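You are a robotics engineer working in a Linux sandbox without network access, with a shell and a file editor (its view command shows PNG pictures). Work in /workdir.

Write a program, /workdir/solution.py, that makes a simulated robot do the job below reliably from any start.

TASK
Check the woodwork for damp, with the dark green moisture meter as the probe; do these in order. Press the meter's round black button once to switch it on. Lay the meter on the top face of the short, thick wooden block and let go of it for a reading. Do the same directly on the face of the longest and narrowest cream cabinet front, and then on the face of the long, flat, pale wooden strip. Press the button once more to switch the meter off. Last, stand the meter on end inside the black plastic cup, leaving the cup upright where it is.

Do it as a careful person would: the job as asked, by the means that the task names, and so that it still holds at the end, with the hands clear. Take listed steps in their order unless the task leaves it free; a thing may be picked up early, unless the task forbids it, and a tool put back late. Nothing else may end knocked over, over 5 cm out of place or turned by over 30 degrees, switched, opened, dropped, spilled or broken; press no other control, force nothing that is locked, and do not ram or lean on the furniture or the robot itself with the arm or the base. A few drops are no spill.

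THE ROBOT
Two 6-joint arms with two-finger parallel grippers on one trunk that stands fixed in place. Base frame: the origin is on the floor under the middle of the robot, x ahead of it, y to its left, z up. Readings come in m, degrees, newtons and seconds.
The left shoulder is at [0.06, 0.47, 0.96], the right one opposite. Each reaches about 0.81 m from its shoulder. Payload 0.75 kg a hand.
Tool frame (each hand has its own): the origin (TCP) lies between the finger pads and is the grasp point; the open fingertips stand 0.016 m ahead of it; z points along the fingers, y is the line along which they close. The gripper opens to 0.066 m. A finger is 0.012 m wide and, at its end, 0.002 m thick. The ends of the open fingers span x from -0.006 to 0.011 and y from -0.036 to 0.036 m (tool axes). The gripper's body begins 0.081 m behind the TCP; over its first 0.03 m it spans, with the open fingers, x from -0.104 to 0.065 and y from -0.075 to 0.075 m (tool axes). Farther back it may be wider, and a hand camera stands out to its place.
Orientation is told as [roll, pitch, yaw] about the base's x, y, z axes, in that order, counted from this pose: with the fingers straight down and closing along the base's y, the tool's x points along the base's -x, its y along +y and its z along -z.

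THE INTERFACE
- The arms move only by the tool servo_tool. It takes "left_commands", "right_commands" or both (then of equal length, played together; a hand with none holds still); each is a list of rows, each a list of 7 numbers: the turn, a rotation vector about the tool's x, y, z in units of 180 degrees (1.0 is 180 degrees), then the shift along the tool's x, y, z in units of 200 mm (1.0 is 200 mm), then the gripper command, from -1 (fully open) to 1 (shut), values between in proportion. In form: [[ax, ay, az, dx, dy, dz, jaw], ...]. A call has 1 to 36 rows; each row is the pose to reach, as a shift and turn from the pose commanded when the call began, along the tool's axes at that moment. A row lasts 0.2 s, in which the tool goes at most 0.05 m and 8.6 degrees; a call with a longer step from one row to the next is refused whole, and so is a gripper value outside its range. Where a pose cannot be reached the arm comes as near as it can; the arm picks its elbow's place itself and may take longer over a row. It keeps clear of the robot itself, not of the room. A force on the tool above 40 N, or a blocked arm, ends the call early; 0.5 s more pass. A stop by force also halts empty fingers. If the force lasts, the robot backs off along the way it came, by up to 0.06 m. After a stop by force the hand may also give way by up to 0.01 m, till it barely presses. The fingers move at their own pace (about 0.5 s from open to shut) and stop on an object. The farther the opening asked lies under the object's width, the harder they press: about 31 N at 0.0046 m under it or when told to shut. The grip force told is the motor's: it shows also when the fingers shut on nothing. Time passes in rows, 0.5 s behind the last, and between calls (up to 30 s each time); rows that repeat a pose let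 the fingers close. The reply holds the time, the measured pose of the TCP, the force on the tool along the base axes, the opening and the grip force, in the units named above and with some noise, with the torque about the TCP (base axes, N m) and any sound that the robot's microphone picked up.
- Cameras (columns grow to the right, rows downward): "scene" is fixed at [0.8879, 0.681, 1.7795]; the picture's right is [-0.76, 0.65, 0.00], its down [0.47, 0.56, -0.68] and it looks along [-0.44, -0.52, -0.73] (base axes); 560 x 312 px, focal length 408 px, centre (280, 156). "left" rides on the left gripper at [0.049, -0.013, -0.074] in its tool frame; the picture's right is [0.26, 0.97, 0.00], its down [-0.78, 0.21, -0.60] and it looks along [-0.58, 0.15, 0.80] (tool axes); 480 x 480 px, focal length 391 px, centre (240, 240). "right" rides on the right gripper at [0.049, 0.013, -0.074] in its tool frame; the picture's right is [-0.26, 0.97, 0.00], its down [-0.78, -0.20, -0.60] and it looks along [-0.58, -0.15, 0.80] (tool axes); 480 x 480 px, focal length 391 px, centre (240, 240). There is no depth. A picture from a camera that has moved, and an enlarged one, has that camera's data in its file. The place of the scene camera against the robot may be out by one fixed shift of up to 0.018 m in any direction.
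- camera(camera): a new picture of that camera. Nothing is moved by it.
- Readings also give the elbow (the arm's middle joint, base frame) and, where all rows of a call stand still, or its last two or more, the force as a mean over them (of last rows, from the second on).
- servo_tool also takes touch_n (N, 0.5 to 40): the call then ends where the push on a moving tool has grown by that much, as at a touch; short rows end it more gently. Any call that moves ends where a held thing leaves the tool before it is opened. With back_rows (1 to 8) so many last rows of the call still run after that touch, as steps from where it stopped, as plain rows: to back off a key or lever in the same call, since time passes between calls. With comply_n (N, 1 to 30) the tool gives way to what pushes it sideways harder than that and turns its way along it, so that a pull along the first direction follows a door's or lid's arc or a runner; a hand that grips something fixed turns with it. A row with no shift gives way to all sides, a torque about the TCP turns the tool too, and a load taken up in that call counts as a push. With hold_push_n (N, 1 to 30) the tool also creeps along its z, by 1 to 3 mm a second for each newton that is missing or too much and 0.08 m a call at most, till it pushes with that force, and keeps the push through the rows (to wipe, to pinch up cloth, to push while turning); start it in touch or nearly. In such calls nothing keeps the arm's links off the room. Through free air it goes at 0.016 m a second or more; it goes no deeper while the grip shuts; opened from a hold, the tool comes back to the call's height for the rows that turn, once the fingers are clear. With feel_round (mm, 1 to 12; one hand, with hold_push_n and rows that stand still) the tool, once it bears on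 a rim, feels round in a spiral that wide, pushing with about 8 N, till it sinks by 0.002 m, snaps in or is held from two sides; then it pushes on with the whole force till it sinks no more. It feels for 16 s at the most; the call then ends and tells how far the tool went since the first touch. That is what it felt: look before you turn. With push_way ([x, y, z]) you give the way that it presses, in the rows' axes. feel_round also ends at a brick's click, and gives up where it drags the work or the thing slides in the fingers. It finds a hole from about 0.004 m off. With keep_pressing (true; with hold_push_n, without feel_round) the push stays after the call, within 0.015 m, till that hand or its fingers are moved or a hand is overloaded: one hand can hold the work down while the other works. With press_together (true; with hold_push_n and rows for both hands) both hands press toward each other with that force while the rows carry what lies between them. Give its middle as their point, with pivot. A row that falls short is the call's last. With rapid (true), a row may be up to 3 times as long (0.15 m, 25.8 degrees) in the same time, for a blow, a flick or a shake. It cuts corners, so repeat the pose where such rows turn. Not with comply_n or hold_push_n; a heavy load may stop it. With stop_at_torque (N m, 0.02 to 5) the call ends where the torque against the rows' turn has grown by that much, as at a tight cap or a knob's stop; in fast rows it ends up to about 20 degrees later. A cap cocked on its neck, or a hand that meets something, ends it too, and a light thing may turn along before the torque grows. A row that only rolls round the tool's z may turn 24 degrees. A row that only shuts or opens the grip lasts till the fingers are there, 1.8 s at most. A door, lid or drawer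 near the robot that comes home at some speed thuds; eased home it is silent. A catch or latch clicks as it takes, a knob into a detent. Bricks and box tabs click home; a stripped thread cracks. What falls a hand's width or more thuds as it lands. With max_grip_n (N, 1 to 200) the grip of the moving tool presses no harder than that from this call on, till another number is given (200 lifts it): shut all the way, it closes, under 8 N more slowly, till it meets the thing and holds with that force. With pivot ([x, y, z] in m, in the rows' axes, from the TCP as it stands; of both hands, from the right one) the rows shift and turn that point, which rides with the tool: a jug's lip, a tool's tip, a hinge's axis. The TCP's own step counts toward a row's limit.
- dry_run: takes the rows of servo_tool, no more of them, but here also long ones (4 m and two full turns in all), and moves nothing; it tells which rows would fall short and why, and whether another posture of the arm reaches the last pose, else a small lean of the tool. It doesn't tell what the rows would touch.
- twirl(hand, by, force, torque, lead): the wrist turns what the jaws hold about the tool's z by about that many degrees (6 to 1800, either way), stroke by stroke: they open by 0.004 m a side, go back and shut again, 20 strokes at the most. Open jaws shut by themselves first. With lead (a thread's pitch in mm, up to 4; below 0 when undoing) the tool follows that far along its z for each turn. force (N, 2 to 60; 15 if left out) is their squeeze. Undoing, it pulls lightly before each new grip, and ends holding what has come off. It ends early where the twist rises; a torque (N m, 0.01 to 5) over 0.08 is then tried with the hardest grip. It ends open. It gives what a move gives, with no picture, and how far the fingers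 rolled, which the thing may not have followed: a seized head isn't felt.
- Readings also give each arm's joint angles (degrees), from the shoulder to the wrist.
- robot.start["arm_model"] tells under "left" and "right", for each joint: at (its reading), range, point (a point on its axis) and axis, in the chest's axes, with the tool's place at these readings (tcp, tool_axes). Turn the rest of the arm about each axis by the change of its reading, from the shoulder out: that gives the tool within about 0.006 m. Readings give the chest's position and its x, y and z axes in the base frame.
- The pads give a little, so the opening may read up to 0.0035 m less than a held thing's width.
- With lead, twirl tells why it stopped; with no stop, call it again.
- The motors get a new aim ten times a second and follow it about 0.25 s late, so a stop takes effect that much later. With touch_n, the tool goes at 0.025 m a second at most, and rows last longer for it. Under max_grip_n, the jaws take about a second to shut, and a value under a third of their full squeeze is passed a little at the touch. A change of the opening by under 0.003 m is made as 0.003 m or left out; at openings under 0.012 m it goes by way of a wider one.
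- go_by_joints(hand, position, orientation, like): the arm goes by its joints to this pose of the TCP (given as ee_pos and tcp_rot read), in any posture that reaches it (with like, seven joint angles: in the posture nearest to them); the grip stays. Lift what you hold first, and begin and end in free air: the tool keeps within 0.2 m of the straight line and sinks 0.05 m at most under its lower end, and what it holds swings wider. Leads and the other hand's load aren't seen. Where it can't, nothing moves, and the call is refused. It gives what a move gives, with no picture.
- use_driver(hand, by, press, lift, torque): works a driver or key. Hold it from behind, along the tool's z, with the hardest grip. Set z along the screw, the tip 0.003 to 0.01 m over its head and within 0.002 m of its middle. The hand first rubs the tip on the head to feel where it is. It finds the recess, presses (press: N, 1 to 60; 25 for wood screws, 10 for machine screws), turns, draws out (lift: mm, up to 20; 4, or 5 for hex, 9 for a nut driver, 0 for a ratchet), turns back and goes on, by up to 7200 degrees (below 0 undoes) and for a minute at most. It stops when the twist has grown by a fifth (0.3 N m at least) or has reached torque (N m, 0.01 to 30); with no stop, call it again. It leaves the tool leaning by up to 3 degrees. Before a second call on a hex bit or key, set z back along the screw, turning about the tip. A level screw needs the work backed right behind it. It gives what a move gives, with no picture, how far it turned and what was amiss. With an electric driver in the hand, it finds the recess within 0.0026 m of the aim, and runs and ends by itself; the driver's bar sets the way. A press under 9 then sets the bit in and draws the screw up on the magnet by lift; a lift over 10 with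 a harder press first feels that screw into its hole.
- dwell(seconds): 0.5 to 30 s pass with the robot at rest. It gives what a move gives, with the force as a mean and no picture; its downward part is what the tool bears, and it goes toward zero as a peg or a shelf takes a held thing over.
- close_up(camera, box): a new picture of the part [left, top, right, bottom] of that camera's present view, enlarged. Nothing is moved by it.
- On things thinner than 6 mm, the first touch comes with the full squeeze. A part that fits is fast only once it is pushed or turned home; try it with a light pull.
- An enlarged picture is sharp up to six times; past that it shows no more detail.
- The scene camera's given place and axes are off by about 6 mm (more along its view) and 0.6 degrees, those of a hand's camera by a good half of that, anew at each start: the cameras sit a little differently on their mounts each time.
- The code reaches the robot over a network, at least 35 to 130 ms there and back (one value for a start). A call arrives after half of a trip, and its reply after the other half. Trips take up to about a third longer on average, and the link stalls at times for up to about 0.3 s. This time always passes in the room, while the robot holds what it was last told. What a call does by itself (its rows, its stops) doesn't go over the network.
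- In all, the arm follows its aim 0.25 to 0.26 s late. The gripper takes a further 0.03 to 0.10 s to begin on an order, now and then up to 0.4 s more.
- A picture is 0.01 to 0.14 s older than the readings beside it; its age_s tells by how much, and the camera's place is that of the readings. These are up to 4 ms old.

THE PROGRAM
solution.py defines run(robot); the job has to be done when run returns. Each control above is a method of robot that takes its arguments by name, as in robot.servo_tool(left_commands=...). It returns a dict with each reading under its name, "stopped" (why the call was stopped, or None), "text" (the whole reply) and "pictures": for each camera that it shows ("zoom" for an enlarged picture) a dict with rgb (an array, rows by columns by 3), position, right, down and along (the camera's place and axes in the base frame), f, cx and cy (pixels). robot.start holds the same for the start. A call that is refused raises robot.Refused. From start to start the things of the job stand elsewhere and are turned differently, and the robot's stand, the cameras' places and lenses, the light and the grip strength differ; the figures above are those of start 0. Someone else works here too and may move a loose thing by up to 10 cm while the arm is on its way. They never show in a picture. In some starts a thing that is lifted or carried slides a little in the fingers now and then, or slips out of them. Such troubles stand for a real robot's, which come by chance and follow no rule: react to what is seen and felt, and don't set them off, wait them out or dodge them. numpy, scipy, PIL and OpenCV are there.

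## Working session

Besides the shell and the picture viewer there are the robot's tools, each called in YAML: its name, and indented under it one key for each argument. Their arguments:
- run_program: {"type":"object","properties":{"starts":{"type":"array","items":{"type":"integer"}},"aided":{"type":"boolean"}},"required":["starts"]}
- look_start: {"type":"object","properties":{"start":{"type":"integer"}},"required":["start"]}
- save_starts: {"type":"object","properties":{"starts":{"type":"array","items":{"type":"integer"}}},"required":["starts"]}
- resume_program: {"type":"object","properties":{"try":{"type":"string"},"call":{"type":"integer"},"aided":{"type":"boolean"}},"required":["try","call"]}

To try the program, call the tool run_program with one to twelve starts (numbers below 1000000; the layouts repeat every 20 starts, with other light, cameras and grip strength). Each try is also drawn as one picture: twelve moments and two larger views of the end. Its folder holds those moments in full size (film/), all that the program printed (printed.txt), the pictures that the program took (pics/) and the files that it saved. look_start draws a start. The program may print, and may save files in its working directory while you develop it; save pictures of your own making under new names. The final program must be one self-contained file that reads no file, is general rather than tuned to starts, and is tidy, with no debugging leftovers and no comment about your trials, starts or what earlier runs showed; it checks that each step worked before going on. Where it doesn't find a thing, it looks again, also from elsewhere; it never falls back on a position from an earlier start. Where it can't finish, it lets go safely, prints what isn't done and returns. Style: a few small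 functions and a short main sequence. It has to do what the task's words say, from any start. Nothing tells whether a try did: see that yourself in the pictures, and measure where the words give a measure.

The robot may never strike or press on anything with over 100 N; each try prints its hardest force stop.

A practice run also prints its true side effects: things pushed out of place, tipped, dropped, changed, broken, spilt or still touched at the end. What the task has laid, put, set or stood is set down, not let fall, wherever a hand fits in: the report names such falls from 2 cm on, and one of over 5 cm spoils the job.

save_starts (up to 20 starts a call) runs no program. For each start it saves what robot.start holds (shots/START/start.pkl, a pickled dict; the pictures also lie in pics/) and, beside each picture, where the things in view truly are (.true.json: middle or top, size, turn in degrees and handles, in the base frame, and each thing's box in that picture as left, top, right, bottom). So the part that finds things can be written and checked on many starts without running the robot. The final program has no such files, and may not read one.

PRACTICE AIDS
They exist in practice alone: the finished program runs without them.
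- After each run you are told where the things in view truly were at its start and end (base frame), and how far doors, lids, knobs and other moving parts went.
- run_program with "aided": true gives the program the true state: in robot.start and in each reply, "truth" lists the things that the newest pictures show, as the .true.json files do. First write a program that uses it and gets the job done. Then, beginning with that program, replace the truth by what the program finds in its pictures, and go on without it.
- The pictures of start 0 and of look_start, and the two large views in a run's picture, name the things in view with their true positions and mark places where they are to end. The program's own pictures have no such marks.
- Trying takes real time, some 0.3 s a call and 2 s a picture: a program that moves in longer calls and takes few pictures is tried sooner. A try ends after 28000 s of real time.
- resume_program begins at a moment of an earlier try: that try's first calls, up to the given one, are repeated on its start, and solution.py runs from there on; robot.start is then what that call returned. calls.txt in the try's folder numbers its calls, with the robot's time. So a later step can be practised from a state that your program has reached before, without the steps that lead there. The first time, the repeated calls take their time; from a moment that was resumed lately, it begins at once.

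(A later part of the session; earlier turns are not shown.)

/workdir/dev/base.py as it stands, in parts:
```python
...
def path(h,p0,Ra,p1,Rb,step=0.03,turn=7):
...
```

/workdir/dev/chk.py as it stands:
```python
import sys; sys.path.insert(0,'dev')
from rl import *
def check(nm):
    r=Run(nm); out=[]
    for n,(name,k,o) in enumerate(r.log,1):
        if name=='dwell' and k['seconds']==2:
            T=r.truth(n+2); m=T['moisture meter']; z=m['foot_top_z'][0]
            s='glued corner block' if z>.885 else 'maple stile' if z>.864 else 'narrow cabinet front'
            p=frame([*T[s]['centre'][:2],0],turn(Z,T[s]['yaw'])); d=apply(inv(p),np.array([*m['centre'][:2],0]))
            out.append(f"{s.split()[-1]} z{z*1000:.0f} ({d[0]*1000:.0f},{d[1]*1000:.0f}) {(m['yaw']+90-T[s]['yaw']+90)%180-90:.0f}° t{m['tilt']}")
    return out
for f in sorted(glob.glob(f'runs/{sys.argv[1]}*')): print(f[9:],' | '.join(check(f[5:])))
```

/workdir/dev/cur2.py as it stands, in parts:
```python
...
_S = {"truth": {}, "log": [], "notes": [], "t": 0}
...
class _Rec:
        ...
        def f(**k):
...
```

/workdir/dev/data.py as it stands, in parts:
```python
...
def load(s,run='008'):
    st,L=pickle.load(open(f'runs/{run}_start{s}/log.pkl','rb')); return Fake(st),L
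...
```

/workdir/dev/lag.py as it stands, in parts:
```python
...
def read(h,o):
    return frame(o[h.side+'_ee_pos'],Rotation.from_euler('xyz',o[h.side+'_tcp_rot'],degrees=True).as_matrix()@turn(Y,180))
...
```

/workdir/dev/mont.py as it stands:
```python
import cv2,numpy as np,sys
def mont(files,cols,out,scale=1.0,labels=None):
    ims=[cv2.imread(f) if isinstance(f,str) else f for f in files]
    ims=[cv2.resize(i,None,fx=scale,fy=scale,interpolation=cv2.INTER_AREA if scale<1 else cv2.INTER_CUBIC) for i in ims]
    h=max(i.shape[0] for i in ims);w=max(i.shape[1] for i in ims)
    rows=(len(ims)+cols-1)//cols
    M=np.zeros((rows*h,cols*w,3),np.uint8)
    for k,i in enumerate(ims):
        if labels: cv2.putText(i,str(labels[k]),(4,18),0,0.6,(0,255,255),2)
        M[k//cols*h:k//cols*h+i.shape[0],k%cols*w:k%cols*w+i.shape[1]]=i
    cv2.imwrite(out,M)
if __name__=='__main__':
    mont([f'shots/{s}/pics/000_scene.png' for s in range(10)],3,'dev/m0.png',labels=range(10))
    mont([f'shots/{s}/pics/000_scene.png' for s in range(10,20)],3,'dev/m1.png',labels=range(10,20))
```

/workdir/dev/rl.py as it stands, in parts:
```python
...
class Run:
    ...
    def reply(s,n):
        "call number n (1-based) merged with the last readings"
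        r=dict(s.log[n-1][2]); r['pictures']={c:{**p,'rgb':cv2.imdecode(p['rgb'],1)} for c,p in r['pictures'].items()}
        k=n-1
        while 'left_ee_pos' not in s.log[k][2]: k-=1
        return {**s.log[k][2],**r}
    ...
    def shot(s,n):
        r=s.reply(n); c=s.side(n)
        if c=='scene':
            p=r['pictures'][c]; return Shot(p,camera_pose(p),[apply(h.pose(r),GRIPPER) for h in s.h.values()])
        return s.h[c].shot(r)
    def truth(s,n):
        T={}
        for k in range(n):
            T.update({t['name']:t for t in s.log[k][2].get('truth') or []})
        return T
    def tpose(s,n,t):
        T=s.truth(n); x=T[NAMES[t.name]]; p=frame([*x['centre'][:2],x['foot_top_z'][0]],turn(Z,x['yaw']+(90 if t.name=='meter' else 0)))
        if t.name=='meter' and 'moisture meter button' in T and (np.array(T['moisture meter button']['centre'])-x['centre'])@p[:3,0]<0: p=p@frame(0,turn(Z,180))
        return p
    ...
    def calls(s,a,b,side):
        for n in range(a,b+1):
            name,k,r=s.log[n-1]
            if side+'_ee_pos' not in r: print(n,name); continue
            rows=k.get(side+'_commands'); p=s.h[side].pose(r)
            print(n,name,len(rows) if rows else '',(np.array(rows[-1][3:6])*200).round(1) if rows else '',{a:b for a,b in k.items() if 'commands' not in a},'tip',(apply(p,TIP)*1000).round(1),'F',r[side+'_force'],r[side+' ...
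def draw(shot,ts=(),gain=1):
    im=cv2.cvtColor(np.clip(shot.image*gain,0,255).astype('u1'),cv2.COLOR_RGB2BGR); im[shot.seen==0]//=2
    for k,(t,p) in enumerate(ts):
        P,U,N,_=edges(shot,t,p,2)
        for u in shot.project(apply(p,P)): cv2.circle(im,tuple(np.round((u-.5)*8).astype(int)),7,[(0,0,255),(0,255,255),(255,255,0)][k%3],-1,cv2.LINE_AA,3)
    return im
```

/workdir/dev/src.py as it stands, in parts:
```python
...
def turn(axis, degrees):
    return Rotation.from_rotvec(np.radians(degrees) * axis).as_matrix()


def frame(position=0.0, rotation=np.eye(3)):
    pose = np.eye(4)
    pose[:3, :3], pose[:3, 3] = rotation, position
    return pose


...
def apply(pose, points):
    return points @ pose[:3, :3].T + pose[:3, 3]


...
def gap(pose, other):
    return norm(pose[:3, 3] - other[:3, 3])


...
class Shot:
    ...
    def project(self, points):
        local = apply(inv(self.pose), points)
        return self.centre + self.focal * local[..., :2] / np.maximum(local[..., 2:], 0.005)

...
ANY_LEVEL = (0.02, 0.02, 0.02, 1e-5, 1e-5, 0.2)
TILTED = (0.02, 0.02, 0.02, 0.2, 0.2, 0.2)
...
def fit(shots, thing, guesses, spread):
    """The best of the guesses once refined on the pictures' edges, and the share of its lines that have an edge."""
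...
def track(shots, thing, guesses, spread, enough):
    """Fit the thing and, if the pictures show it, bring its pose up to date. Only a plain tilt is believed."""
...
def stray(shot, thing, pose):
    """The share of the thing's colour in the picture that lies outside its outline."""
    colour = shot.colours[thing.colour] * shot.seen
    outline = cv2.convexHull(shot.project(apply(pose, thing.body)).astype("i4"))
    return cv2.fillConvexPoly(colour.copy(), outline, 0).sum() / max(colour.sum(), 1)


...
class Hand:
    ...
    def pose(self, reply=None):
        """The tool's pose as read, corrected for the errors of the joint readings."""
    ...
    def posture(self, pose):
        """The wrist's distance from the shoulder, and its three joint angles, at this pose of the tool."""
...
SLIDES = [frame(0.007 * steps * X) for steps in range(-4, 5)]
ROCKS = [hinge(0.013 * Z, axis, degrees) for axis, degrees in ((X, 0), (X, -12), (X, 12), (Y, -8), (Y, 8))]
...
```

run_program:
  starts: [142,143,144,145,147,149,150,152,153,154,156,159]
  aided: true

```text
start 142: the program ran to its end; ended at 481 s after 295 calls; force stops 0; side effects: none; picture: runs/024_start142/film.png
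truly, at the start (base frame, m): moisture meter button middle [0.598, -0.352, 0.889], slid to -0.0 (shut 0.0, open 0.004); moisture meter middle [0.584, -0.352, 0.871], turned 89.0 degrees; glued corner block middle [0.731, -0.353, 0.877], turned -73.0 degrees; narrow cabinet front middle [0.405, 0.128, 0.848], turned 88.0 degrees; maple stile middle [0.418, -0.02, 0.859], turned 89.0 degrees; black plastic cup middle [0.555, -0.229, 0.887], turned 90.0 degrees; right hinge arm middle [0.316, -0.389, 0.89], turned to -0.0 degrees (shut 0.0, open 80.0)
truly, at the end (base frame, m): moisture meter button middle [0.541, -0.219, 0.889], slid to -0.0 (shut 0.0, open 0.004); moisture meter middle [0.555, -0.23, 0.903], turned -130.0 degrees; glued corner block middle [0.731, -0.353, 0.877], turned -73.0 degrees; narrow cabinet front middle [0.405, 0.128, 0.848], turned 88.0 degrees; maple stile middle [0.417, -0.019, 0.859], turned 88.0 degrees; black plastic cup middle [0.555, -0.23, 0.887], turned 90.0 degrees; right hinge arm middle [0.316, -0.389, 0.89], turned to -0.0 degrees (shut 0.0, open 80.0); left hinge arm middle [0.32, -0.77, 0.89], turned to -0.0 degrees (shut 0.0, open 80.0); hinged cabinet front middle [0.553, -0.585, 0.85], turned 91.0 degrees; plain cabinet front middle [0.526, -0.605, 0.829], turned 89.0 degrees
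truly, parts that move: moisture meter button slides from 0 (shut) to 4 (open) mm: -0 at the start, -0 to -0 on the way, -0 at the end; right hinge arm turns from 0 (shut) to 80 (open) degrees: -0 at the start, -0 to -0 on the way, -0 at the end; left hinge arm turns from 0 (shut) to 80 (open) degrees: -0 at the start, -0 to -0 on the way, -0 at the end
[78 142s] MISHAP the meter slipped from the fingers

start 143: the program ran to its end; ended at 448 s after 278 calls; force stops 0; side effects: none; picture: runs/024_start143/film.png
truly, at the start (base frame, m): moisture meter button middle [0.606, -0.287, 0.889], slid to -0.0 (shut 0.0, open 0.004); moisture meter middle [0.62, -0.289, 0.871], turned -97.0 degrees; glued corner block middle [0.73, -0.3, 0.877], turned -94.0 degrees; narrow cabinet front middle [0.455, 0.178, 0.848], turned 88.0 degrees; maple stile middle [0.468, 0.03, 0.859], turned 89.0 degrees; black plastic cup middle [0.605, -0.179, 0.887], turned 90.0 degrees; right hinge arm middle [0.366, -0.339, 0.89], turned to -0.0 degrees (shut 0.0, open 80.0)
truly, at the end (base frame, m): moisture meter button middle [0.593, -0.194, 0.917], slid to -0.0 (shut 0.0, open 0.004); moisture meter middle [0.602, -0.179, 0.903], turned 150.0 degrees; glued corner block middle [0.731, -0.299, 0.877], turned -94.0 degrees; narrow cabinet front middle [0.455, 0.178, 0.848], turned 88.0 degrees; maple stile middle [0.467, 0.031, 0.859], turned 88.0 degrees; black plastic cup middle [0.603, -0.179, 0.887], turned 90.0 degrees; right hinge arm middle [0.366, -0.339, 0.89], turned to -0.0 degrees (shut 0.0, open 80.0); left hinge arm middle [0.37, -0.72, 0.89], turned to -0.0 degrees (shut 0.0, open 80.0)
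truly, parts that move: moisture meter button slides from 0 (shut) to 4 (open) mm: -0 at the start, -0 to -0 on the way, -0 at the end; right hinge arm turns from 0 (shut) to 80 (open) degrees: -0 at the start, -0 to -0 on the way, -0 at the end; left hinge arm turns from 0 (shut) to 80 (open) degrees: -0 at the start, -0 to -0 on the way, -0 at the end

start 144: the program ran to its end; ended at 438 s after 272 calls; force stops 0; side effects: none; picture: runs/024_start144/film.png
truly, at the start (base frame, m): moisture meter button middle [0.595, -0.361, 0.889], slid to -0.0 (shut 0.0, open 0.004); moisture meter middle [0.582, -0.356, 0.871], turned 69.0 degrees; glued corner block middle [0.727, -0.327, 0.877], turned 4.0 degrees; narrow cabinet front middle [0.405, 0.128, 0.848], turned 88.0 degrees; maple stile middle [0.418, -0.02, 0.859], turned 89.0 degrees; black plastic cup middle [0.555, -0.229, 0.887], turned 90.0 degrees; right hinge arm middle [0.316, -0.389, 0.89], turned to -0.0 degrees (shut 0.0, open 80.0)
truly, at the end (base frame, m): moisture meter button middle [0.541, -0.221, 0.889], slid to -0.0 (shut 0.0, open 0.004); moisture meter middle [0.554, -0.233, 0.903], turned -130.0 degrees; glued corner block middle [0.727, -0.328, 0.877], turned 4.0 degrees; narrow cabinet front middle [0.405, 0.128, 0.848], turned 88.0 degrees; maple stile middle [0.417, -0.019, 0.859], turned 89.0 degrees; black plastic cup middle [0.554, -0.233, 0.887], turned 90.0 degrees; right hinge arm middle [0.316, -0.389, 0.89], turned to -0.0 degrees (shut 0.0, open 80.0); left hinge arm middle [0.32, -0.77, 0.89], turned to -0.0 degrees (shut 0.0, open 80.0); hinged cabinet front middle [0.553, -0.585, 0.85], turned 91.0 degrees; plain cabinet front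 middle [0.526, -0.605, 0.829], turned 89.0 degrees
truly, parts that move: moisture meter button slides from 0 (shut) to 4 (open) mm: -0 at the start, -0 to -0 on the way, -0 at the end; right hinge arm turns from 0 (shut) to 80 (open) degrees: -0 at the start, -0 to -0 on the way, -0 at the end; left hinge arm turns from 0 (shut) to 80 (open) degrees: -0 at the start, -0 to -0 on the way, -0 at the end

start 145: the program ran to its end; ended at 479 s after 295 calls; force stops 0; side effects: none; picture: runs/024_start145/film.png
truly, at the start (base frame, m): moisture meter button middle [0.443, -0.235, 0.889], slid to -0.0 (shut 0.0, open 0.004); moisture meter middle [0.456, -0.229, 0.871], turned -65.0 degrees; glued corner block middle [0.663, -0.247, 0.877], turned 124.0 degrees; narrow cabinet front middle [0.455, 0.228, 0.848], turned 88.0 degrees; maple stile middle [0.468, 0.08, 0.859], turned 89.0 degrees; black plastic cup middle [0.605, -0.129, 0.887], turned 90.0 degrees; right hinge arm middle [0.366, -0.289, 0.89], turned to -0.0 degrees (shut 0.0, open 80.0); short cabinet front middle [0.521, 0.142, 0.829], turned 89.0 degrees
truly, at the end (base frame, m): moisture meter button middle [0.589, -0.129, 0.917], slid to -0.0 (shut 0.0, open 0.004); moisture meter middle [0.607, -0.129, 0.903], turned 90.0 degrees; glued corner block middle [0.663, -0.247, 0.877], turned 124.0 degrees; narrow cabinet front middle [0.455, 0.228, 0.848], turned 88.0 degrees; maple stile middle [0.468, 0.08, 0.859], turned 89.0 degrees; black plastic cup middle [0.606, -0.128, 0.887], turned 90.0 degrees; right hinge arm middle [0.366, -0.289, 0.89], turned to -0.0 degrees (shut 0.0, open 80.0); left hinge arm middle [0.37, -0.67, 0.89], turned to -0.0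 degrees (shut 0.0, open 80.0)
truly, parts that move: moisture meter button slides from 0 (shut) to 4 (open) mm: -0 at the start, -0 to -0 on the way, -0 at the end; right hinge arm turns from 0 (shut) to 80 (open) degrees: -0 at the start, -0 to -0 on the way, -0 at the end; left hinge arm turns from 0 (shut) to 80 (open) degrees: -0 at the start, -0 to -0 on the way, -0 at the end
[187 314s] MISHAP the meter slipped from the fingers

start 147: the program ran to its end; ended at 448 s after 276 calls; force stops 0; side effects: none; picture: runs/024_start147/film.png
truly, at the start (base frame, m): moisture meter button middle [0.465, -0.21, 0.889], slid to -0.0 (shut 0.0, open 0.004); moisture meter middle [0.466, -0.225, 0.871], turned -176.0 degrees; glued corner block middle [0.646, -0.255, 0.877], turned 87.0 degrees; narrow cabinet front middle [0.405, 0.228, 0.848], turned 88.0 degrees; maple stile middle [0.418, 0.081, 0.859], turned 89.0 degrees; black plastic cup middle [0.555, -0.128, 0.887], turned 90.0 degrees; right hinge arm middle [0.317, -0.289, 0.89], turned to -0.0 degrees (shut 0.0, open 80.0); short cabinet front middle [0.471, 0.142, 0.829], turned 89.0 degrees
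truly, at the end (base frame, m): moisture meter button middle [0.538, -0.127, 0.889], slid to -0.0 (shut 0.0, open 0.004); moisture meter middle [0.556, -0.13, 0.903], turned -100.0 degrees; glued corner block middle [0.646, -0.254, 0.877], turned 88.0 degrees; narrow cabinet front middle [0.405, 0.228, 0.848], turned 88.0 degrees; maple stile middle [0.418, 0.081, 0.859], turned 89.0 degrees; black plastic cup middle [0.556, -0.13, 0.887], turned 89.0 degrees; right hinge arm middle [0.317, -0.289, 0.89], turned to -0.0 degrees (shut 0.0, open 80.0); left hinge arm middle [0.321, -0.67, 0.89], turned to -0.0 degrees (shut 0.0, open 80.0); plain cabinet front middle [0.526, -0.505, 0.829], turned 89.0 degrees; hinged cabinet front middle [0.553, -0.485, 0.85], turned 91.0 degrees
truly, parts that move: moisture meter button slides from 0 (shut) to 4 (open) mm: -0 at the start, -0 to 3.6 on the way, -0 at the end; right hinge arm turns from 0 (shut) to 80 (open) degrees: -0 at the start, -0 to -0 on the way, -0 at the end; left hinge arm turns from 0 (shut) to 80 (open) degrees: -0 at the start, -0 to -0 on the way, -0 at the end

start 149: the program ran to its end; ended at 468 s after 274 calls; force stops 0; side effects: none; picture: runs/024_start149/film.png
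truly, at the start (base frame, m): moisture meter button middle [0.452, -0.257, 0.889], slid to -0.0 (shut 0.0, open 0.004); moisture meter middle [0.466, -0.253, 0.871], turned -72.0 degrees; glued corner block middle [0.695, -0.244, 0.877], turned 128.0 degrees; narrow cabinet front middle [0.405, 0.228, 0.848], turned 88.0 degrees; maple stile middle [0.418, 0.08, 0.859], turned 89.0 degrees; black plastic cup middle [0.555, -0.129, 0.887], turned 90.0 degrees; right hinge arm middle [0.316, -0.289, 0.89], turned to -0.0 degrees (shut 0.0, open 80.0); short cabinet front middle [0.471, 0.142, 0.829], turned 89.0 degrees
truly, at the end (base frame, m): moisture meter button middle [0.538, -0.129, 0.917], slid to -0.0 (shut 0.0, open 0.004); moisture meter middle [0.556, -0.129, 0.903], turned 90.0 degrees; glued corner block middle [0.695, -0.244, 0.877], turned 128.0 degrees; narrow cabinet front middle [0.405, 0.228, 0.848], turned 88.0 degrees; maple stile middle [0.418, 0.08, 0.859], turned 89.0 degrees; black plastic cup middle [0.555, -0.129, 0.887], turned 90.0 degrees; right hinge arm middle [0.316, -0.289, 0.89], turned to -0.0 degrees (shut 0.0, open 80.0); left hinge arm middle [0.32, -0.67, 0.89], turned to -0.0 degrees (shut 0.0, open 80.0); plain cabinet front middle [0.526, -0.505, 0.829], turned 89.0 degrees; hinged cabinet front middle [0.553, -0.485, 0.85], turned 91.0 degrees
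truly, parts that move: moisture meter button slides from 0 (shut) to 4 (open) mm: -0 at the start, -0 to -0 on the way, -0 at the end; right hinge arm turns from 0 (shut) to 80 (open) degrees: -0 at the start, -0 to -0 on the way, -0 at the end; left hinge arm turns from 0 (shut) to 80 (open) degrees: -0 at the start, -0 to -0 on the way, -0 at the end

start 150: the program ran to its end; ended at 471 s after 288 calls; force stops 0; side effects: none; picture: runs/024_start150/film.png
truly, at the start (base frame, m): moisture meter button middle [0.438, -0.228, 0.889], slid to -0.0 (shut 0.0, open 0.004); moisture meter middle [0.452, -0.232, 0.871], turned -108.0 degrees; glued corner block middle [0.744, -0.269, 0.877], turned 25.0 degrees; narrow cabinet front middle [0.455, 0.228, 0.848], turned 88.0 degrees; maple stile middle [0.468, 0.08, 0.859], turned 89.0 degrees; black plastic cup middle [0.605, -0.129, 0.887], turned 90.0 degrees; right hinge arm middle [0.366, -0.289, 0.89], turned to -0.0 degrees (shut 0.0, open 80.0); short cabinet front middle [0.521, 0.142, 0.829], turned 89.0 degrees
truly, at the end (base frame, m): moisture meter button middle [0.59, -0.128, 0.917], slid to -0.0 (shut 0.0, open 0.004); moisture meter middle [0.608, -0.128, 0.903], turned 90.0 degrees; glued corner block middle [0.744, -0.269, 0.877], turned 26.0 degrees; narrow cabinet front middle [0.455, 0.228, 0.848], turned 88.0 degrees; maple stile middle [0.467, 0.08, 0.859], turned 89.0 degrees; black plastic cup middle [0.607, -0.128, 0.887], turned 90.0 degrees; right hinge arm middle [0.366, -0.289, 0.89], turned to -0.0 degrees (shut 0.0, open 80.0); left hinge arm middle [0.37, -0.67, 0.89], turned to -0.0 degrees (shut 0.0, open 80.0)
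truly, parts that move: moisture meter button slides from 0 (shut) to 4 (open) mm: -0 at the start, -0 to -0 on the way, -0 at the end; right hinge arm turns from 0 (shut) to 80 (open) degrees: -0 at the start, -0 to -0 on the way, -0 at the end; left hinge arm turns from 0 (shut) to 80 (open) degrees: -0 at the start, -0 to -0 on the way, -0 at the end
[54 115s] MISHAP the meter is not where it was

start 152: the program ran to its end; ended at 450 s after 278 calls; force stops 0; side effects: none; picture: runs/024_start152/film.png
truly, at the start (base frame, m): moisture meter button middle [0.423, -0.27, 0.889], slid to -0.0 (shut 0.0, open 0.004); moisture meter middle [0.409, -0.273, 0.871], turned 103.0 degrees; glued corner block middle [0.723, -0.332, 0.877], turned 4.0 degrees; narrow cabinet front middle [0.405, 0.178, 0.848], turned 88.0 degrees; maple stile middle [0.418, 0.03, 0.859], turned 89.0 degrees; black plastic cup middle [0.555, -0.179, 0.887], turned 90.0 degrees; right hinge arm middle [0.316, -0.339, 0.89], turned to -0.0 degrees (shut 0.0, open 80.0); hinged cabinet front middle [0.553, -0.535, 0.85], turned 91.0 degrees
truly, at the end (base frame, m): moisture meter button middle [0.539, -0.172, 0.889], slid to -0.0 (shut 0.0, open 0.004); moisture meter middle [0.555, -0.181, 0.903], turned -121.0 degrees; glued corner block middle [0.723, -0.332, 0.877], turned 4.0 degrees; narrow cabinet front middle [0.405, 0.178, 0.848], turned 88.0 degrees; maple stile middle [0.419, 0.03, 0.859], turned 89.0 degrees; black plastic cup middle [0.554, -0.182, 0.887], turned 89.0 degrees; right hinge arm middle [0.316, -0.339, 0.89], turned to -0.0 degrees (shut 0.0, open 80.0); left hinge arm middle [0.32, -0.72, 0.89], turned to -0.0 degrees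 (shut 0.0, open 80.0); plain cabinet front middle [0.526, -0.555, 0.829], turned 89.0 degrees; hinged cabinet front middle [0.553, -0.535, 0.85], turned 91.0 degrees
truly, parts that move: moisture meter button slides from 0 (shut) to 4 (open) mm: -0 at the start, -0 to -0 on the way, -0 at the end; right hinge arm turns from 0 (shut) to 80 (open) degrees: -0 at the start, -0 to -0 on the way, -0 at the end; left hinge arm turns from 0 (shut) to 80 (open) degrees: -0 at the start, -0 to -0 on the way, -0 at the end

start 153: the program ran to its end; ended at 456 s after 274 calls; force stops 0; side effects: none; picture: runs/024_start153/film.png
truly, at the start (base frame, m): moisture meter button middle [0.417, -0.354, 0.889], slid to -0.0 (shut 0.0, open 0.004); moisture meter middle [0.41, -0.342, 0.871], turned 30.0 degrees; glued corner block middle [0.725, -0.338, 0.877], turned -35.0 degrees; narrow cabinet front middle [0.405, 0.128, 0.848], turned 88.0 degrees; maple stile middle [0.418, -0.02, 0.859], turned 89.0 degrees; black plastic cup middle [0.555, -0.229, 0.887], turned 90.0 degrees; right hinge arm middle [0.316, -0.389, 0.89], turned to -0.0 degrees (shut 0.0, open 80.0); hinged cabinet front middle [0.553, -0.585, 0.85], turned 91.0 degrees
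truly, at the end (base frame, m): moisture meter button middle [0.542, -0.219, 0.889], slid to -0.0 (shut 0.0, open 0.004); moisture meter middle [0.553, -0.233, 0.903], turned -140.0 degrees; glued corner block middle [0.725, -0.338, 0.877], turned -35.0 degrees; narrow cabinet front middle [0.405, 0.128, 0.848], turned 88.0 degrees; maple stile middle [0.418, -0.02, 0.859], turned 89.0 degrees; black plastic cup middle [0.554, -0.232, 0.887], turned 90.0 degrees; right hinge arm middle [0.316, -0.389, 0.89], turned to -0.0 degrees (shut 0.0, open 80.0); left hinge arm middle [0.32, -0.77, 0.89], turned to -0.0 degrees (shut 0.0, open 80.0); hinged cabinet front middle [0.553, -0.585, 0.85], turned 91.0 degrees; plain cabinet front middle [0.526, -0.605, 0.829], turned 89.0 degrees
truly, parts that move: moisture meter button slides from 0 (shut) to 4 (open) mm: -0 at the start, -0 to -0 on the way, -0 at the end; right hinge arm turns from 0 (shut) to 80 (open) degrees: -0 at the start, -0 to -0 on the way, -0 at the end; left hinge arm turns from 0 (shut) to 80 (open) degrees: -0 at the start, -0 to -0 on the way, -0 at the end

start 154: the program ran to its end; ended at 458 s after 271 calls; force stops 0; side effects: none; picture: runs/024_start154/film.png
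truly, at the start (base frame, m): moisture meter button middle [0.419, -0.344, 0.889], slid to -0.0 (shut 0.0, open 0.004); moisture meter middle [0.411, -0.332, 0.871], turned 34.0 degrees; glued corner block middle [0.654, -0.351, 0.877], turned -153.0 degrees; narrow cabinet front middle [0.405, 0.128, 0.848], turned 88.0 degrees; maple stile middle [0.418, -0.02, 0.859], turned 89.0 degrees; black plastic cup middle [0.555, -0.229, 0.887], turned 90.0 degrees; right hinge arm middle [0.316, -0.389, 0.89], turned to -0.0 degrees (shut 0.0, open 80.0)
truly, at the end (base frame, m): moisture meter button middle [0.543, -0.22, 0.889], slid to -0.0 (shut 0.0, open 0.004); moisture meter middle [0.556, -0.231, 0.903], turned -130.0 degrees; glued corner block middle [0.654, -0.351, 0.877], turned -153.0 degrees; narrow cabinet front middle [0.405, 0.128, 0.848], turned 88.0 degrees; maple stile middle [0.418, -0.02, 0.859], turned 89.0 degrees; black plastic cup middle [0.556, -0.232, 0.887], turned 90.0 degrees; right hinge arm middle [0.316, -0.389, 0.89], turned to -0.0 degrees (shut 0.0, open 80.0); left hinge arm middle [0.32, -0.77, 0.89], turned to -0.0 degrees (shut 0.0, open 80.0); hinged cabinet front middle [0.553, -0.585, 0.85], turned 91.0 degrees; plain cabinet front middle [0.526, -0.605, 0.829], turned 89.0 degrees
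truly, parts that move: moisture meter button slides from 0 (shut) to 4 (open) mm: -0 at the start, -0 to -0 on the way, -0 at the end; right hinge arm turns from 0 (shut) to 80 (open) degrees: -0 at the start, -0 to -0 on the way, -0 at the end; left hinge arm turns from 0 (shut) to 80 (open) degrees: -0 at the start, -0 to -0 on the way, -0 at the end

start 156: the program ran to its end; ended at 460 s after 270 calls; force stops 1, the hardest at 40 N; side effects: none; picture: runs/024_start156/film.png
truly, at the start (base frame, m): moisture meter button middle [0.423, -0.358, 0.889], slid to -0.0 (shut 0.0, open 0.004); moisture meter middle [0.424, -0.344, 0.871], turned -5.0 degrees; glued corner block middle [0.734, -0.324, 0.877], turned -134.0 degrees; narrow cabinet front middle [0.405, 0.128, 0.848], turned 88.0 degrees; maple stile middle [0.418, -0.02, 0.859], turned 89.0 degrees; black plastic cup middle [0.555, -0.229, 0.887], turned 90.0 degrees; right hinge arm middle [0.316, -0.389, 0.89], turned to -0.0 degrees (shut 0.0, open 80.0); hinged cabinet front middle [0.553, -0.585, 0.85], turned 91.0 degrees; left hinge arm middle [0.32, -0.77, 0.89], turned to -0.0 degrees (shut 0.0, open 80.0)
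truly, at the end (base frame, m): moisture meter button middle [0.535, -0.227, 0.889], slid to -0.0 (shut 0.0, open 0.004); moisture meter middle [0.553, -0.229, 0.903], turned -98.0 degrees; glued corner block middle [0.732, -0.322, 0.877], turned -137.0 degrees; narrow cabinet front middle [0.405, 0.128, 0.848], turned 88.0 degrees; maple stile middle [0.418, -0.02, 0.859], turned 89.0 degrees; black plastic cup middle [0.552, -0.23, 0.887], turned 89.0 degrees; right hinge arm middle [0.316, -0.389, 0.89], turned to -0.0 degrees (shut 0.0, open 80.0); left hinge arm middle [0.32, -0.77, 0.89], turned to -0.0 degrees (shut 0.0, open 80.0); hinged cabinet front middle [0.553, -0.585, 0.85], turned 91.0 degrees; plain cabinet front middle [0.526, -0.605, 0.829], turned 89.0 degrees
truly, parts that move: moisture meter button slides from 0 (shut) to 4 (open) mm: -0 at the start, -0 to -0 on the way, -0 at the end; right hinge arm turns from 0 (shut) to 80 (open) degrees: -0 at the start, -0 to -0 on the way, -0 at the end; left hinge arm turns from 0 (shut) to 80 (open) degrees: -0 at the start, -0 to -0 on the way, -0 at the end

start 159: the program ran to its end; ended at 547 s after 325 calls; force stops 0; side effects: none; picture: runs/024_start159/film.png
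truly, at the start (base frame, m): moisture meter button middle [0.522, -0.256, 0.889], slid to -0.0 (shut 0.0, open 0.004); moisture meter middle [0.536, -0.256, 0.871], turned -90.0 degrees; glued corner block middle [0.754, -0.274, 0.877], turned -171.0 degrees; narrow cabinet front middle [0.405, 0.228, 0.848], turned 88.0 degrees; maple stile middle [0.418, 0.08, 0.859], turned 89.0 degrees; black plastic cup middle [0.555, -0.129, 0.887], turned 90.0 degrees; right hinge arm middle [0.316, -0.289, 0.89], turned to -0.0 degrees (shut 0.0, open 80.0); short cabinet front middle [0.471, 0.142, 0.829], turned 89.0 degrees
truly, at the end (base frame, m): moisture meter button middle [0.533, -0.13, 0.917], slid to -0.0 (shut 0.0, open 0.004); moisture meter middle [0.551, -0.129, 0.903], turned 91.0 degrees; glued corner block middle [0.754, -0.274, 0.877], turned -171.0 degrees; narrow cabinet front middle [0.405, 0.228, 0.848], turned 88.0 degrees; maple stile middle [0.418, 0.08, 0.859], turned 89.0 degrees; black plastic cup middle [0.552, -0.129, 0.887], turned 90.0 degrees; right hinge arm middle [0.316, -0.289, 0.89], turned to -0.0 degrees (shut 0.0, open 80.0); left hinge arm middle [0.32, -0.67, 0.89], turned to -0.0 degrees (shut 0.0, open 80.0); plain cabinet front middle [0.526, -0.505, 0.829], turned 89.0 degrees; hinged cabinet front middle [0.553, -0.485, 0.85], turned 91.0 degrees
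truly, parts that move: moisture meter button slides from 0 (shut) to 4 (open) mm: -0 at the start, -0 to -0 on the way, -0 at the end; right hinge arm turns from 0 (shut) to 80 (open) degrees: -0 at the start, -0 to -0 on the way, -0 at the end; left hinge arm turns from 0 (shut) to 80 (open) degrees: -0 at the start, -0 to -0 on the way, -0 at the end
[73 150s] MISHAP the meter is not where it was
[86 174s] MISHAP the meter is not where it was
[99 198s] MISHAP the meter is not where it was
[151 277s] MISHAP the meter is not where it was
```

```bash
cd /workdir && grep -h -B7 "MISHAP the meter is not" runs/024_start150/notes.txt runs/024_start159/notes.txt | cut -c1-150; grep -B3 -A3 STOP runs/024_start156/notes.txt | cut -c1-150; python3 dev/chk.py 024; python3 - <<'E'
import sys; sys.path.insert(0,'dev')
from rl import *
ims=[]
for nm,ns in (('024_start150',(54,)),('024_start159',(73,151))):
    r=Run(nm); b=r.b
    for n in ns: ims.append(draw(r.shot(n),[(b.meter,r.tpose(n,b.meter))],gain=1.2))
cv2.imwrite('dev/o.png',np.hstack(ims))
E
```

```text
[48 86s] rec cup [0.41 0.64 0.58 0.42 0.26]
[48 86s]     cup q 0.80 at [ 0.61  -0.129  0.889] yaw 17 err [ 5.2 -0.5  1.6] 16.9 tilt 0
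[48 86s] == switching the meter on
[51 108s] rec meter [0.76]
[51 108s]     meter q 0.66 at [ 0.456 -0.232  0.872] yaw 162 err [4.2 0.1 0.9] -0.0 tilt 0
[51 108s] display 0.97
[54 115s]     meter q 0.60 at [ 0.457 -0.233  0.87 ] yaw 160 err [ 4.7 -1.5 -0.6] -1.7 tilt 0
[54 115s] MISHAP the meter is not where it was
--
[63 135s] == the reading on the block
[65 137s] rec meter [0.84]
[65 137s]     meter q 0.79 at [ 0.539 -0.255  0.867] yaw 179 err [ 3.4  1.3 -3.5] -1.2 tilt 0
[69 142s] rec block [0.77]
[69 142s]     block q 0.98 at [ 0.755 -0.275  0.879] yaw 9 err [ 1.  -0.6  2. ] -0.4 tilt 0
[70 142s] plan right block 17.7 lean 45 tip [ 0.024 -0.     0.009] posture [  0.59 -37.91  58.3   60.08]
[73 150s]     meter q 0.58 at [ 0.534 -0.256  0.87 ] yaw 179 err [-1.8  0.2 -1. ] -0.7 tilt 0
[73 150s] MISHAP the meter is not where it was
[78 161s] rec meter [0.81]
[78 161s]     meter q 0.84 at [ 0.538 -0.255  0.867] yaw 179 err [ 2.1  1.4 -3.5] -1.1 tilt 0
[81 165s] rec block [0.77]
[81 165s]     block q 0.98 at [ 0.755 -0.274  0.879] yaw 8 err [ 1.4 -0.4  1.9] -0.5 tilt 0
[82 165s] plan right block 17.9 lean 45 tip [ 0.024 -0.     0.009] posture [  0.59 -37.86  58.56  60.  ]
[86 174s]     meter q 0.59 at [ 0.534 -0.256  0.87 ] yaw 179 err [-1.9  0.2 -1.2] -0.7 tilt 0
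[86 174s] MISHAP the meter is not where it was
[91 185s] rec meter [0.82]
[91 185s]     meter q 0.83 at [ 0.538 -0.255  0.868] yaw 179 err [ 2.2  1.5 -3.5] -1.0 tilt 0
[94 189s] rec block [0.78]
[94 189s]     block q 0.98 at [ 0.755 -0.274  0.879] yaw 8 err [ 1.2 -0.4  1.8] -0.5 tilt 0
[95 189s] plan right block 17.9 lean 45 tip [ 0.024 -0.     0.009] posture [  0.59 -37.9   58.52  60.09]
[99 198s]     meter q 0.57 at [ 0.534 -0.256  0.87 ] yaw 179 err [-2.4  0.1 -1. ] -0.6 tilt 0
[99 198s] MISHAP the meter is not where it was
--
[146 269s]     meter q 0.86 at [ 0.741 -0.277  0.911] yaw 160 err [0.9 0.2 1.8] -0.5 tilt 0
[146 269s] laid [ 0.8 -0.  -0. ]
[146 269s] == the reading on the cabinet front
[148 270s] rec meter [0.76]
[148 270s]     meter q 0.87 at [ 0.74  -0.277  0.911] yaw 160 err [ 0.5 -0.   1.8] -0.4 tilt 0
[148 270s] plan right cabinet front 89.9 lean 45 tip [ 0.036 -0.     0.009] posture [  0.38  71.51  27.05 -97.97]
[151 277s]     meter q 0.60 at [ 0.744 -0.278  0.91 ] yaw 158 err [ 3.8 -1.4  0.7] -2.2 tilt 0
[151 277s] MISHAP the meter is not where it was
[106 197s]     meter q 0.86 at [ 0.728 -0.32   0.911] yaw 30 err [-4.8  0.7  1.9] -1.1 tilt 0
[106 197s] plan right cabinet front 81.8 lean 38 tip [0.012 0.    0.009] posture [  0.44  42.09  30.69 -65.61]
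[109 204s]     meter q 0.83 at [ 0.727 -0.321  0.911] yaw 31 err [-5.5  0.3  1.7] -0.3 tilt 0
[113 211s] STOP stopped in row 4 (right hand): the force on the tool passed its limit at 40 N (the readings are from
[113 211s] sink -31 [ -1.3   1.4 -13.5] [23.8, 3.1, 2.9]
[121 224s] hold 0.71 [0.3 0.8 2.8] [ 1.  -6.2 -1.3]
[121 224s]     meter q 0.71 at [0.311 0.006 0.914] yaw 88 err [-6.1  1.   2.9] -1.5 tilt 0
start142 block z896 (3,9) 74° t0 | front z858 (-126,85) -2° t0 | front z850 (76,1) 1° t0 | stile z869 (14,0) 0° t0
start143 block z896 (15,2) 77° t0 | front z858 (-180,95) 1° t0 | front z850 (76,-0) 0° t0 | stile z869 (-37,-2) 0° t0
start144 block z896 (-12,-2) 0° t0 | front z858 (-120,91) -1° t0 | front z850 (82,-0) 0° t0 | stile z869 (15,-1) 0° t0
start145 block z896 (1,1) 75° t0 | front z858 (-219,84) 1° t0 | front z850 (78,1) 1° t0 | stile z869 (-62,-1) 0° t0
start147 block z896 (1,-2) -77° t0 | front z858 (-222,93) 1° t0 | front z850 (75,1) 0° t0 | stile z869 (-74,2) 0° t0
start149 block z896 (2,-3) 74° t0 | front z858 (-219,88) 0° t0 | front z850 (76,1) 0° t0 | stile z869 (-74,1) -1° t0
start150 block z896 (5,1) -29° t0 | front z858 (-233,85) 2° t0 | front z850 (83,3) 1° t0 | stile z869 (-76,-0) 0° t0
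start152 block z896 (-14,-1) -16° t0 | front z858 (-185,81) -1° t0 | front z850 (75,-1) 0° t0 | stile z869 (-29,-2) -1° t0
start153 block z896 (2,1) 31° t0 | front z858 (-123,81) 0° t0 | front z850 (78,2) 1° t0 | stile z869 (16,-1) 0° t0
start154 block z896 (-4,1) -2° t0 | front z858 (-129,91) -1° t0 | front z850 (70,-1) 0° t0 | stile z869 (28,-3) -1° t0
start156 block z896 (-1,-3) -15° t0 | front z858 (-123,81) -1° t0 | front z850 (78,5) 0° t0 | stile z869 (17,-1) 0° t0
start159 block z896 (14,1) -29° t0 | front z858 (-226,98) 1° t0 | front z850 (76,2) 0° t0 | stile z869 (-79,-0) 0° t0
```

View /workdir/dev/o.png

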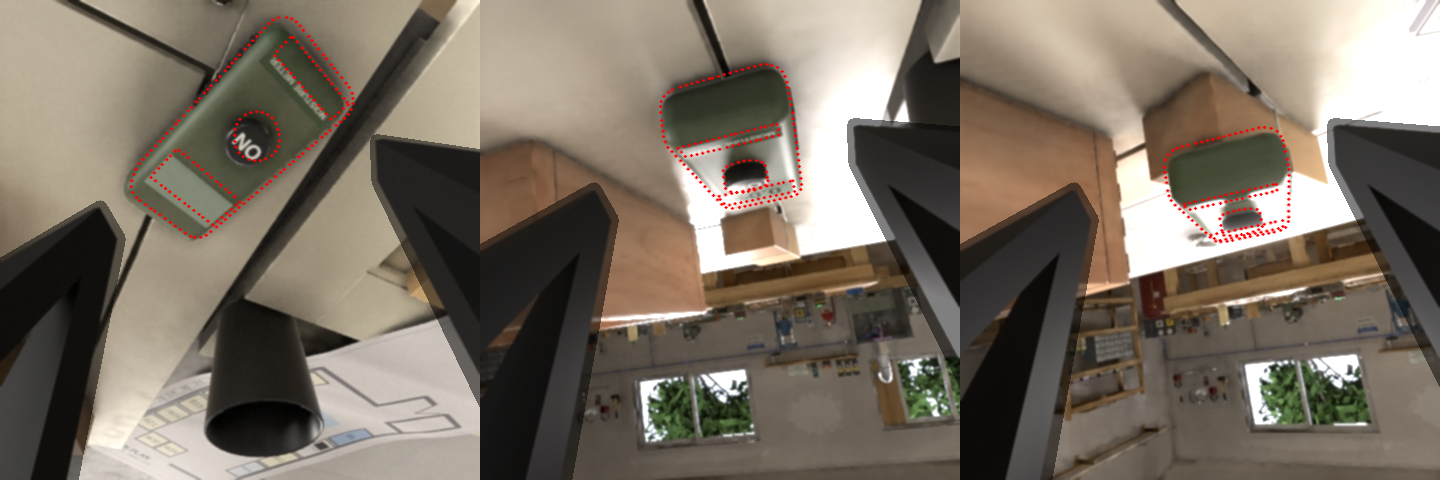

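```bash
cd /workdir && python3 - <<'E'
import sys; sys.path.insert(0,'dev')
from rl import *
r=Run('024_start156'); r.calls(107,117,'right')
for n in range(108,116):
    try: print(n,np.round(r.h['right'].posture(r.h['right'].pose(r.reply(n))),3), r.log[n-1][2].get('right_joint angles'))
    except Exception as e: pass
print(r.log[112][2]['text'][:900])
E
cat > dev/t32.py <<'E'
import sys,re; sys.path.insert(0,'dev')
from rl import *
from multiprocessing import Pool
cv2.setNumThreads(1)
def feats(s,m,expected):
    guess=fit([s],m,[expected@sl for sl in SLIDES],ANY_LEVEL)[0]
    m.pose=expected; track([s],m,[guess@k for k in ROCKS],TILTED,-1); q=float(cur2._S['notes'][-1].split(' q ')[1].split()[0]); p=m.pose
    colour=s.colours['green']*s.seen; o=cv2.convexHull(s.project(apply(p,m.body)).astype('i4'))
    ins=cv2.fillConvexPoly(np.zeros_like(colour),o,1); near=cv2.dilate(ins,np.ones((61,61)))
    return q,gap(p,expected),stray(s,m,p),(colour*(near-ins)).sum()/max((colour*near).sum(),1),(colour*ins).sum()/max((ins*s.seen).sum(),1),p
def one(f):
    L=open(f'runs/{f}/notes.txt').read().splitlines(); r=Run(f); b=r.b; out=[]; rng=np.random.default_rng(int(f[-3:]))
    ns=[int(l[1:].split()[0]) for a,l in zip(L,L[1:]) if '  meter q' in l and ' rec ' not in a and ' hold ' not in a]
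    for n in ns:
        if r.log[n-1][0]!='camera' or r.truth(n)['moisture meter']['tilt']>5: continue
        tp=r.tpose(n,b.meter); s=r.shot(n)
        *F,p=feats(s,b.meter,frame(rng.normal(size=3)*.002)@tp); out.append((f,n,0,*F,gap(p,tp)))
        for k in (1,2):
            d=rng.uniform(.02,.07)*(turn(Z,rng.choice([0,180])+rng.normal()*5) if k==1 else turn(Z,rng.uniform(0,360)))@X
            *F,p=feats(s,b.meter,tp@frame(d,turn(Z,rng.normal()*(2 if k==1 else 10)))); out.append((f,n,k,*F,gap(p,tp)))
    return out
if __name__=='__main__':
    names=[f[5:] for a in sys.argv[1:] for f in sorted(glob.glob(f'runs/{a}*'))]
    with Pool(2) as P: R=sum(P.map(one,names),[])
    pickle.dump(R,open('dev/conf.pkl','wb'))
E
time python3 dev/t32.py 024; python3 - <<'E'
import pickle,numpy as np
np.set_printoptions(linewidth=200,suppress=True)
R=pickle.load(open('/workdir/dev/conf.pkl','rb')); A=np.array([x[2:] for x in R],float)
T=A[A[:,0]==0]; print(len(T),'true: q,gap,stray,local,fill,err'); print(np.percentile(T[:,1:],(0,2,10,50,90,98,100),axis=0).round(3))
W=A[(A[:,0]>0)&(A[:,2]<.018)&(A[:,6]>.018)]; print(len(W),'wrong'); print(np.percentile(W[:,1:],(0,2,10,50,90,98,100),axis=0).round(3))
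print(W[np.argsort(-W[:,1])[:12]].round(3))
E
```

```text
107 servo_tool 23 [-103.7   30.9   72.7] {} tip [ 673.  -349.8  957.7] F [2.4, 0.9, 4.3] 0.066  
108 dwell   {'seconds': 0.5} tip [ 672.6 -349.3  956.9] F [3.5, 1.1, 5.9] 0.066  
109 camera
110 servo_tool 8 [-49.4  -3.8  56. ] {} tip [ 735.4 -320.   938.4] F [-32.8, -5.5, -5.3] 0.066  
111 servo_tool 1 [-8.5  3.8 -3.5] {} tip [ 737.8 -314.7  947.6] F [-35.8, -5.3, -5.5] 0.066  
112 servo_tool 4 [ 7.6 -0.1  9.2] {} tip [ 738.2 -312.6  924.4] F [24.1, 3.2, 4.6] 0.066  
113 servo_tool 4 [ 8.7 -1.7  8.4] {} tip [ 736.2 -313.2  893. ] F [23.8, 3.1, 2.9] 0.066 stopped in row 4 (right hand): the force on the tool passed its limit  
114 servo_tool 5 [0. 0. 0.] {} tip [ 735.5 -313.5  895.3] F [-22.8, -3.6, -3.4] 0.0543  
115 servo_tool 5 [-41.    6.1 -69.3] {} tip [ 722.4 -316.7  946.5] F [-1.1, 0.6, -10.1] 0.0543  
116 servo_tool 2 [-18.1   1.5 -22. ] {} tip [ 725.2 -315.6  981.8] F [-7.4, -1.3, -10.9] 0.0543  
117 servo_tool 27 [ 162.1  488.3 -105.4] {} tip [312.7  10.6 973.9] F [-5.5, -8.0, -6.3] 0.0543  
108 [  0.53   23.371  45.502 -39.184] [5.4, 31.8, 0.0, 69.6, 24.4, 43.5, -38.2]
109 [  0.53   23.371  45.502 -39.184] None
110 [  0.594  14.691  59.132 -24.493] [8.4, 52.5, 0.0, 34.3, 15.6, 57.4, -23.4]
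111 [  0.596  14.833  60.355 -24.566] [8.7, 53.3, 0.0, 31.6, 15.8, 58.6, -23.6]
112 [  0.594  15.594  57.491 -25.969] [8.8, 53.9, 0.0, 34.5, 16.5, 55.7, -24.9]
113 [  0.587  16.78   52.839 -28.041] [8.7, 54.2, 0.0, 39.8, 17.8, 51.1, -27.1]
114 [  0.588  16.829  53.644 -28.147] [8.7, 54.1, 0.0, 39.4, 17.8, 51.8, -27.1]
115 [  0.595  14.684  63.844 -24.629] [8.7, 51.6, 0.0, 33.6, 15.7, 62.0, -23.6]
t: 210.6
left_ee_pos: [0.25, 0.4752, 1.1511]
left_tcp_rot: [0.4, -1.5, 2.6]
left_force: [0.0, -0.2, -0.9]
left_moment: [0.01, 0.03, 0.01]
left_gripper_width: 0.066
left_grip_force: 0.1
left_joint angles: [-1.0, -29.8, 0.0, 100.2, -0.5, 108.2, 1.3]
left_elbow: [-0.038, 0.4678, 1.2498]
right_ee_pos: [0.737, -0.3183, 0.9103]
right_tcp_rot: [1.8, -38.5, 28.2]
right_force: [23.8, 3.1, 2.9]
right_moment: [0.05, 0.36, 0.07]
right_gripper_width: 0.066
right_grip_force: 0.1
right_joint angles: [8.7, 54.2, 0.0, 39.8, 17.8, 51.1, -27.1]
right_elbow: [0.3349, -0.4281, 1.0869]
right joints allow a turn about the tool's z of: [200.0, -140.0]
chest position: [0.0001, -0.0001, 0.9599]
chest axes: [[1.0, 0.0, 0.0], [0.0, 1.0, 0.0], [0.0, 0.0, 1.0]]
stops so far: 1, the hardest at 40 N
stopped in row 4 (right hand): the force on the tool passed its limit at 40 N (the readings are from after the stop); the
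139 true: q,gap,stray,local,fill,err
[[0.48  0.001 0.003 0.    0.365 0.001]
 [0.523 0.002 0.008 0.    0.402 0.001]
 [0.658 0.003 0.022 0.001 0.479 0.002]
 [0.77  0.005 0.043 0.016 0.603 0.005]
 [0.87  0.01  0.369 0.039 0.726 0.009]
 [0.912 0.025 0.465 0.088 0.757 0.024]
 [0.94  0.027 0.481 0.307 0.772 0.027]]
82 wrong
[[0.21  0.003 0.041 0.004 0.    0.02 ]
 [0.216 0.004 0.058 0.011 0.016 0.023]
 [0.27  0.006 0.208 0.065 0.066 0.031]
 [0.44  0.012 0.664 0.413 0.284 0.052]
 [0.589 0.017 0.957 0.83  0.51  0.073]
 [0.688 0.018 0.988 0.961 0.65  0.078]
 [0.72  0.018 1.    0.993 0.736 0.079]]
[[1.    0.72  0.015 0.309 0.171 0.648 0.064]
 [1.    0.7   0.018 0.899 0.788 0.185 0.047]
 [1.    0.68  0.014 0.218 0.175 0.463 0.064]
 [2.    0.67  0.014 0.094 0.06  0.513 0.043]
 [1.    0.67  0.011 0.279 0.217 0.494 0.061]
 [1.    0.62  0.012 0.86  0.49  0.234 0.079]
 [2.    0.62  0.008 0.96  0.854 0.098 0.054]
 [1.    0.61  0.006 0.96  0.854 0.096 0.053]
 [1.    0.59  0.012 0.313 0.194 0.655 0.068]
 [2.    0.58  0.014 0.984 0.947 0.028 0.079]
 [1.    0.58  0.012 0.273 0.203 0.496 0.074]
 [1.    0.57  0.008 0.734 0.597 0.317 0.056]]
real	1m2.550s
user	1m58.243s
sys	0m0.220s
```

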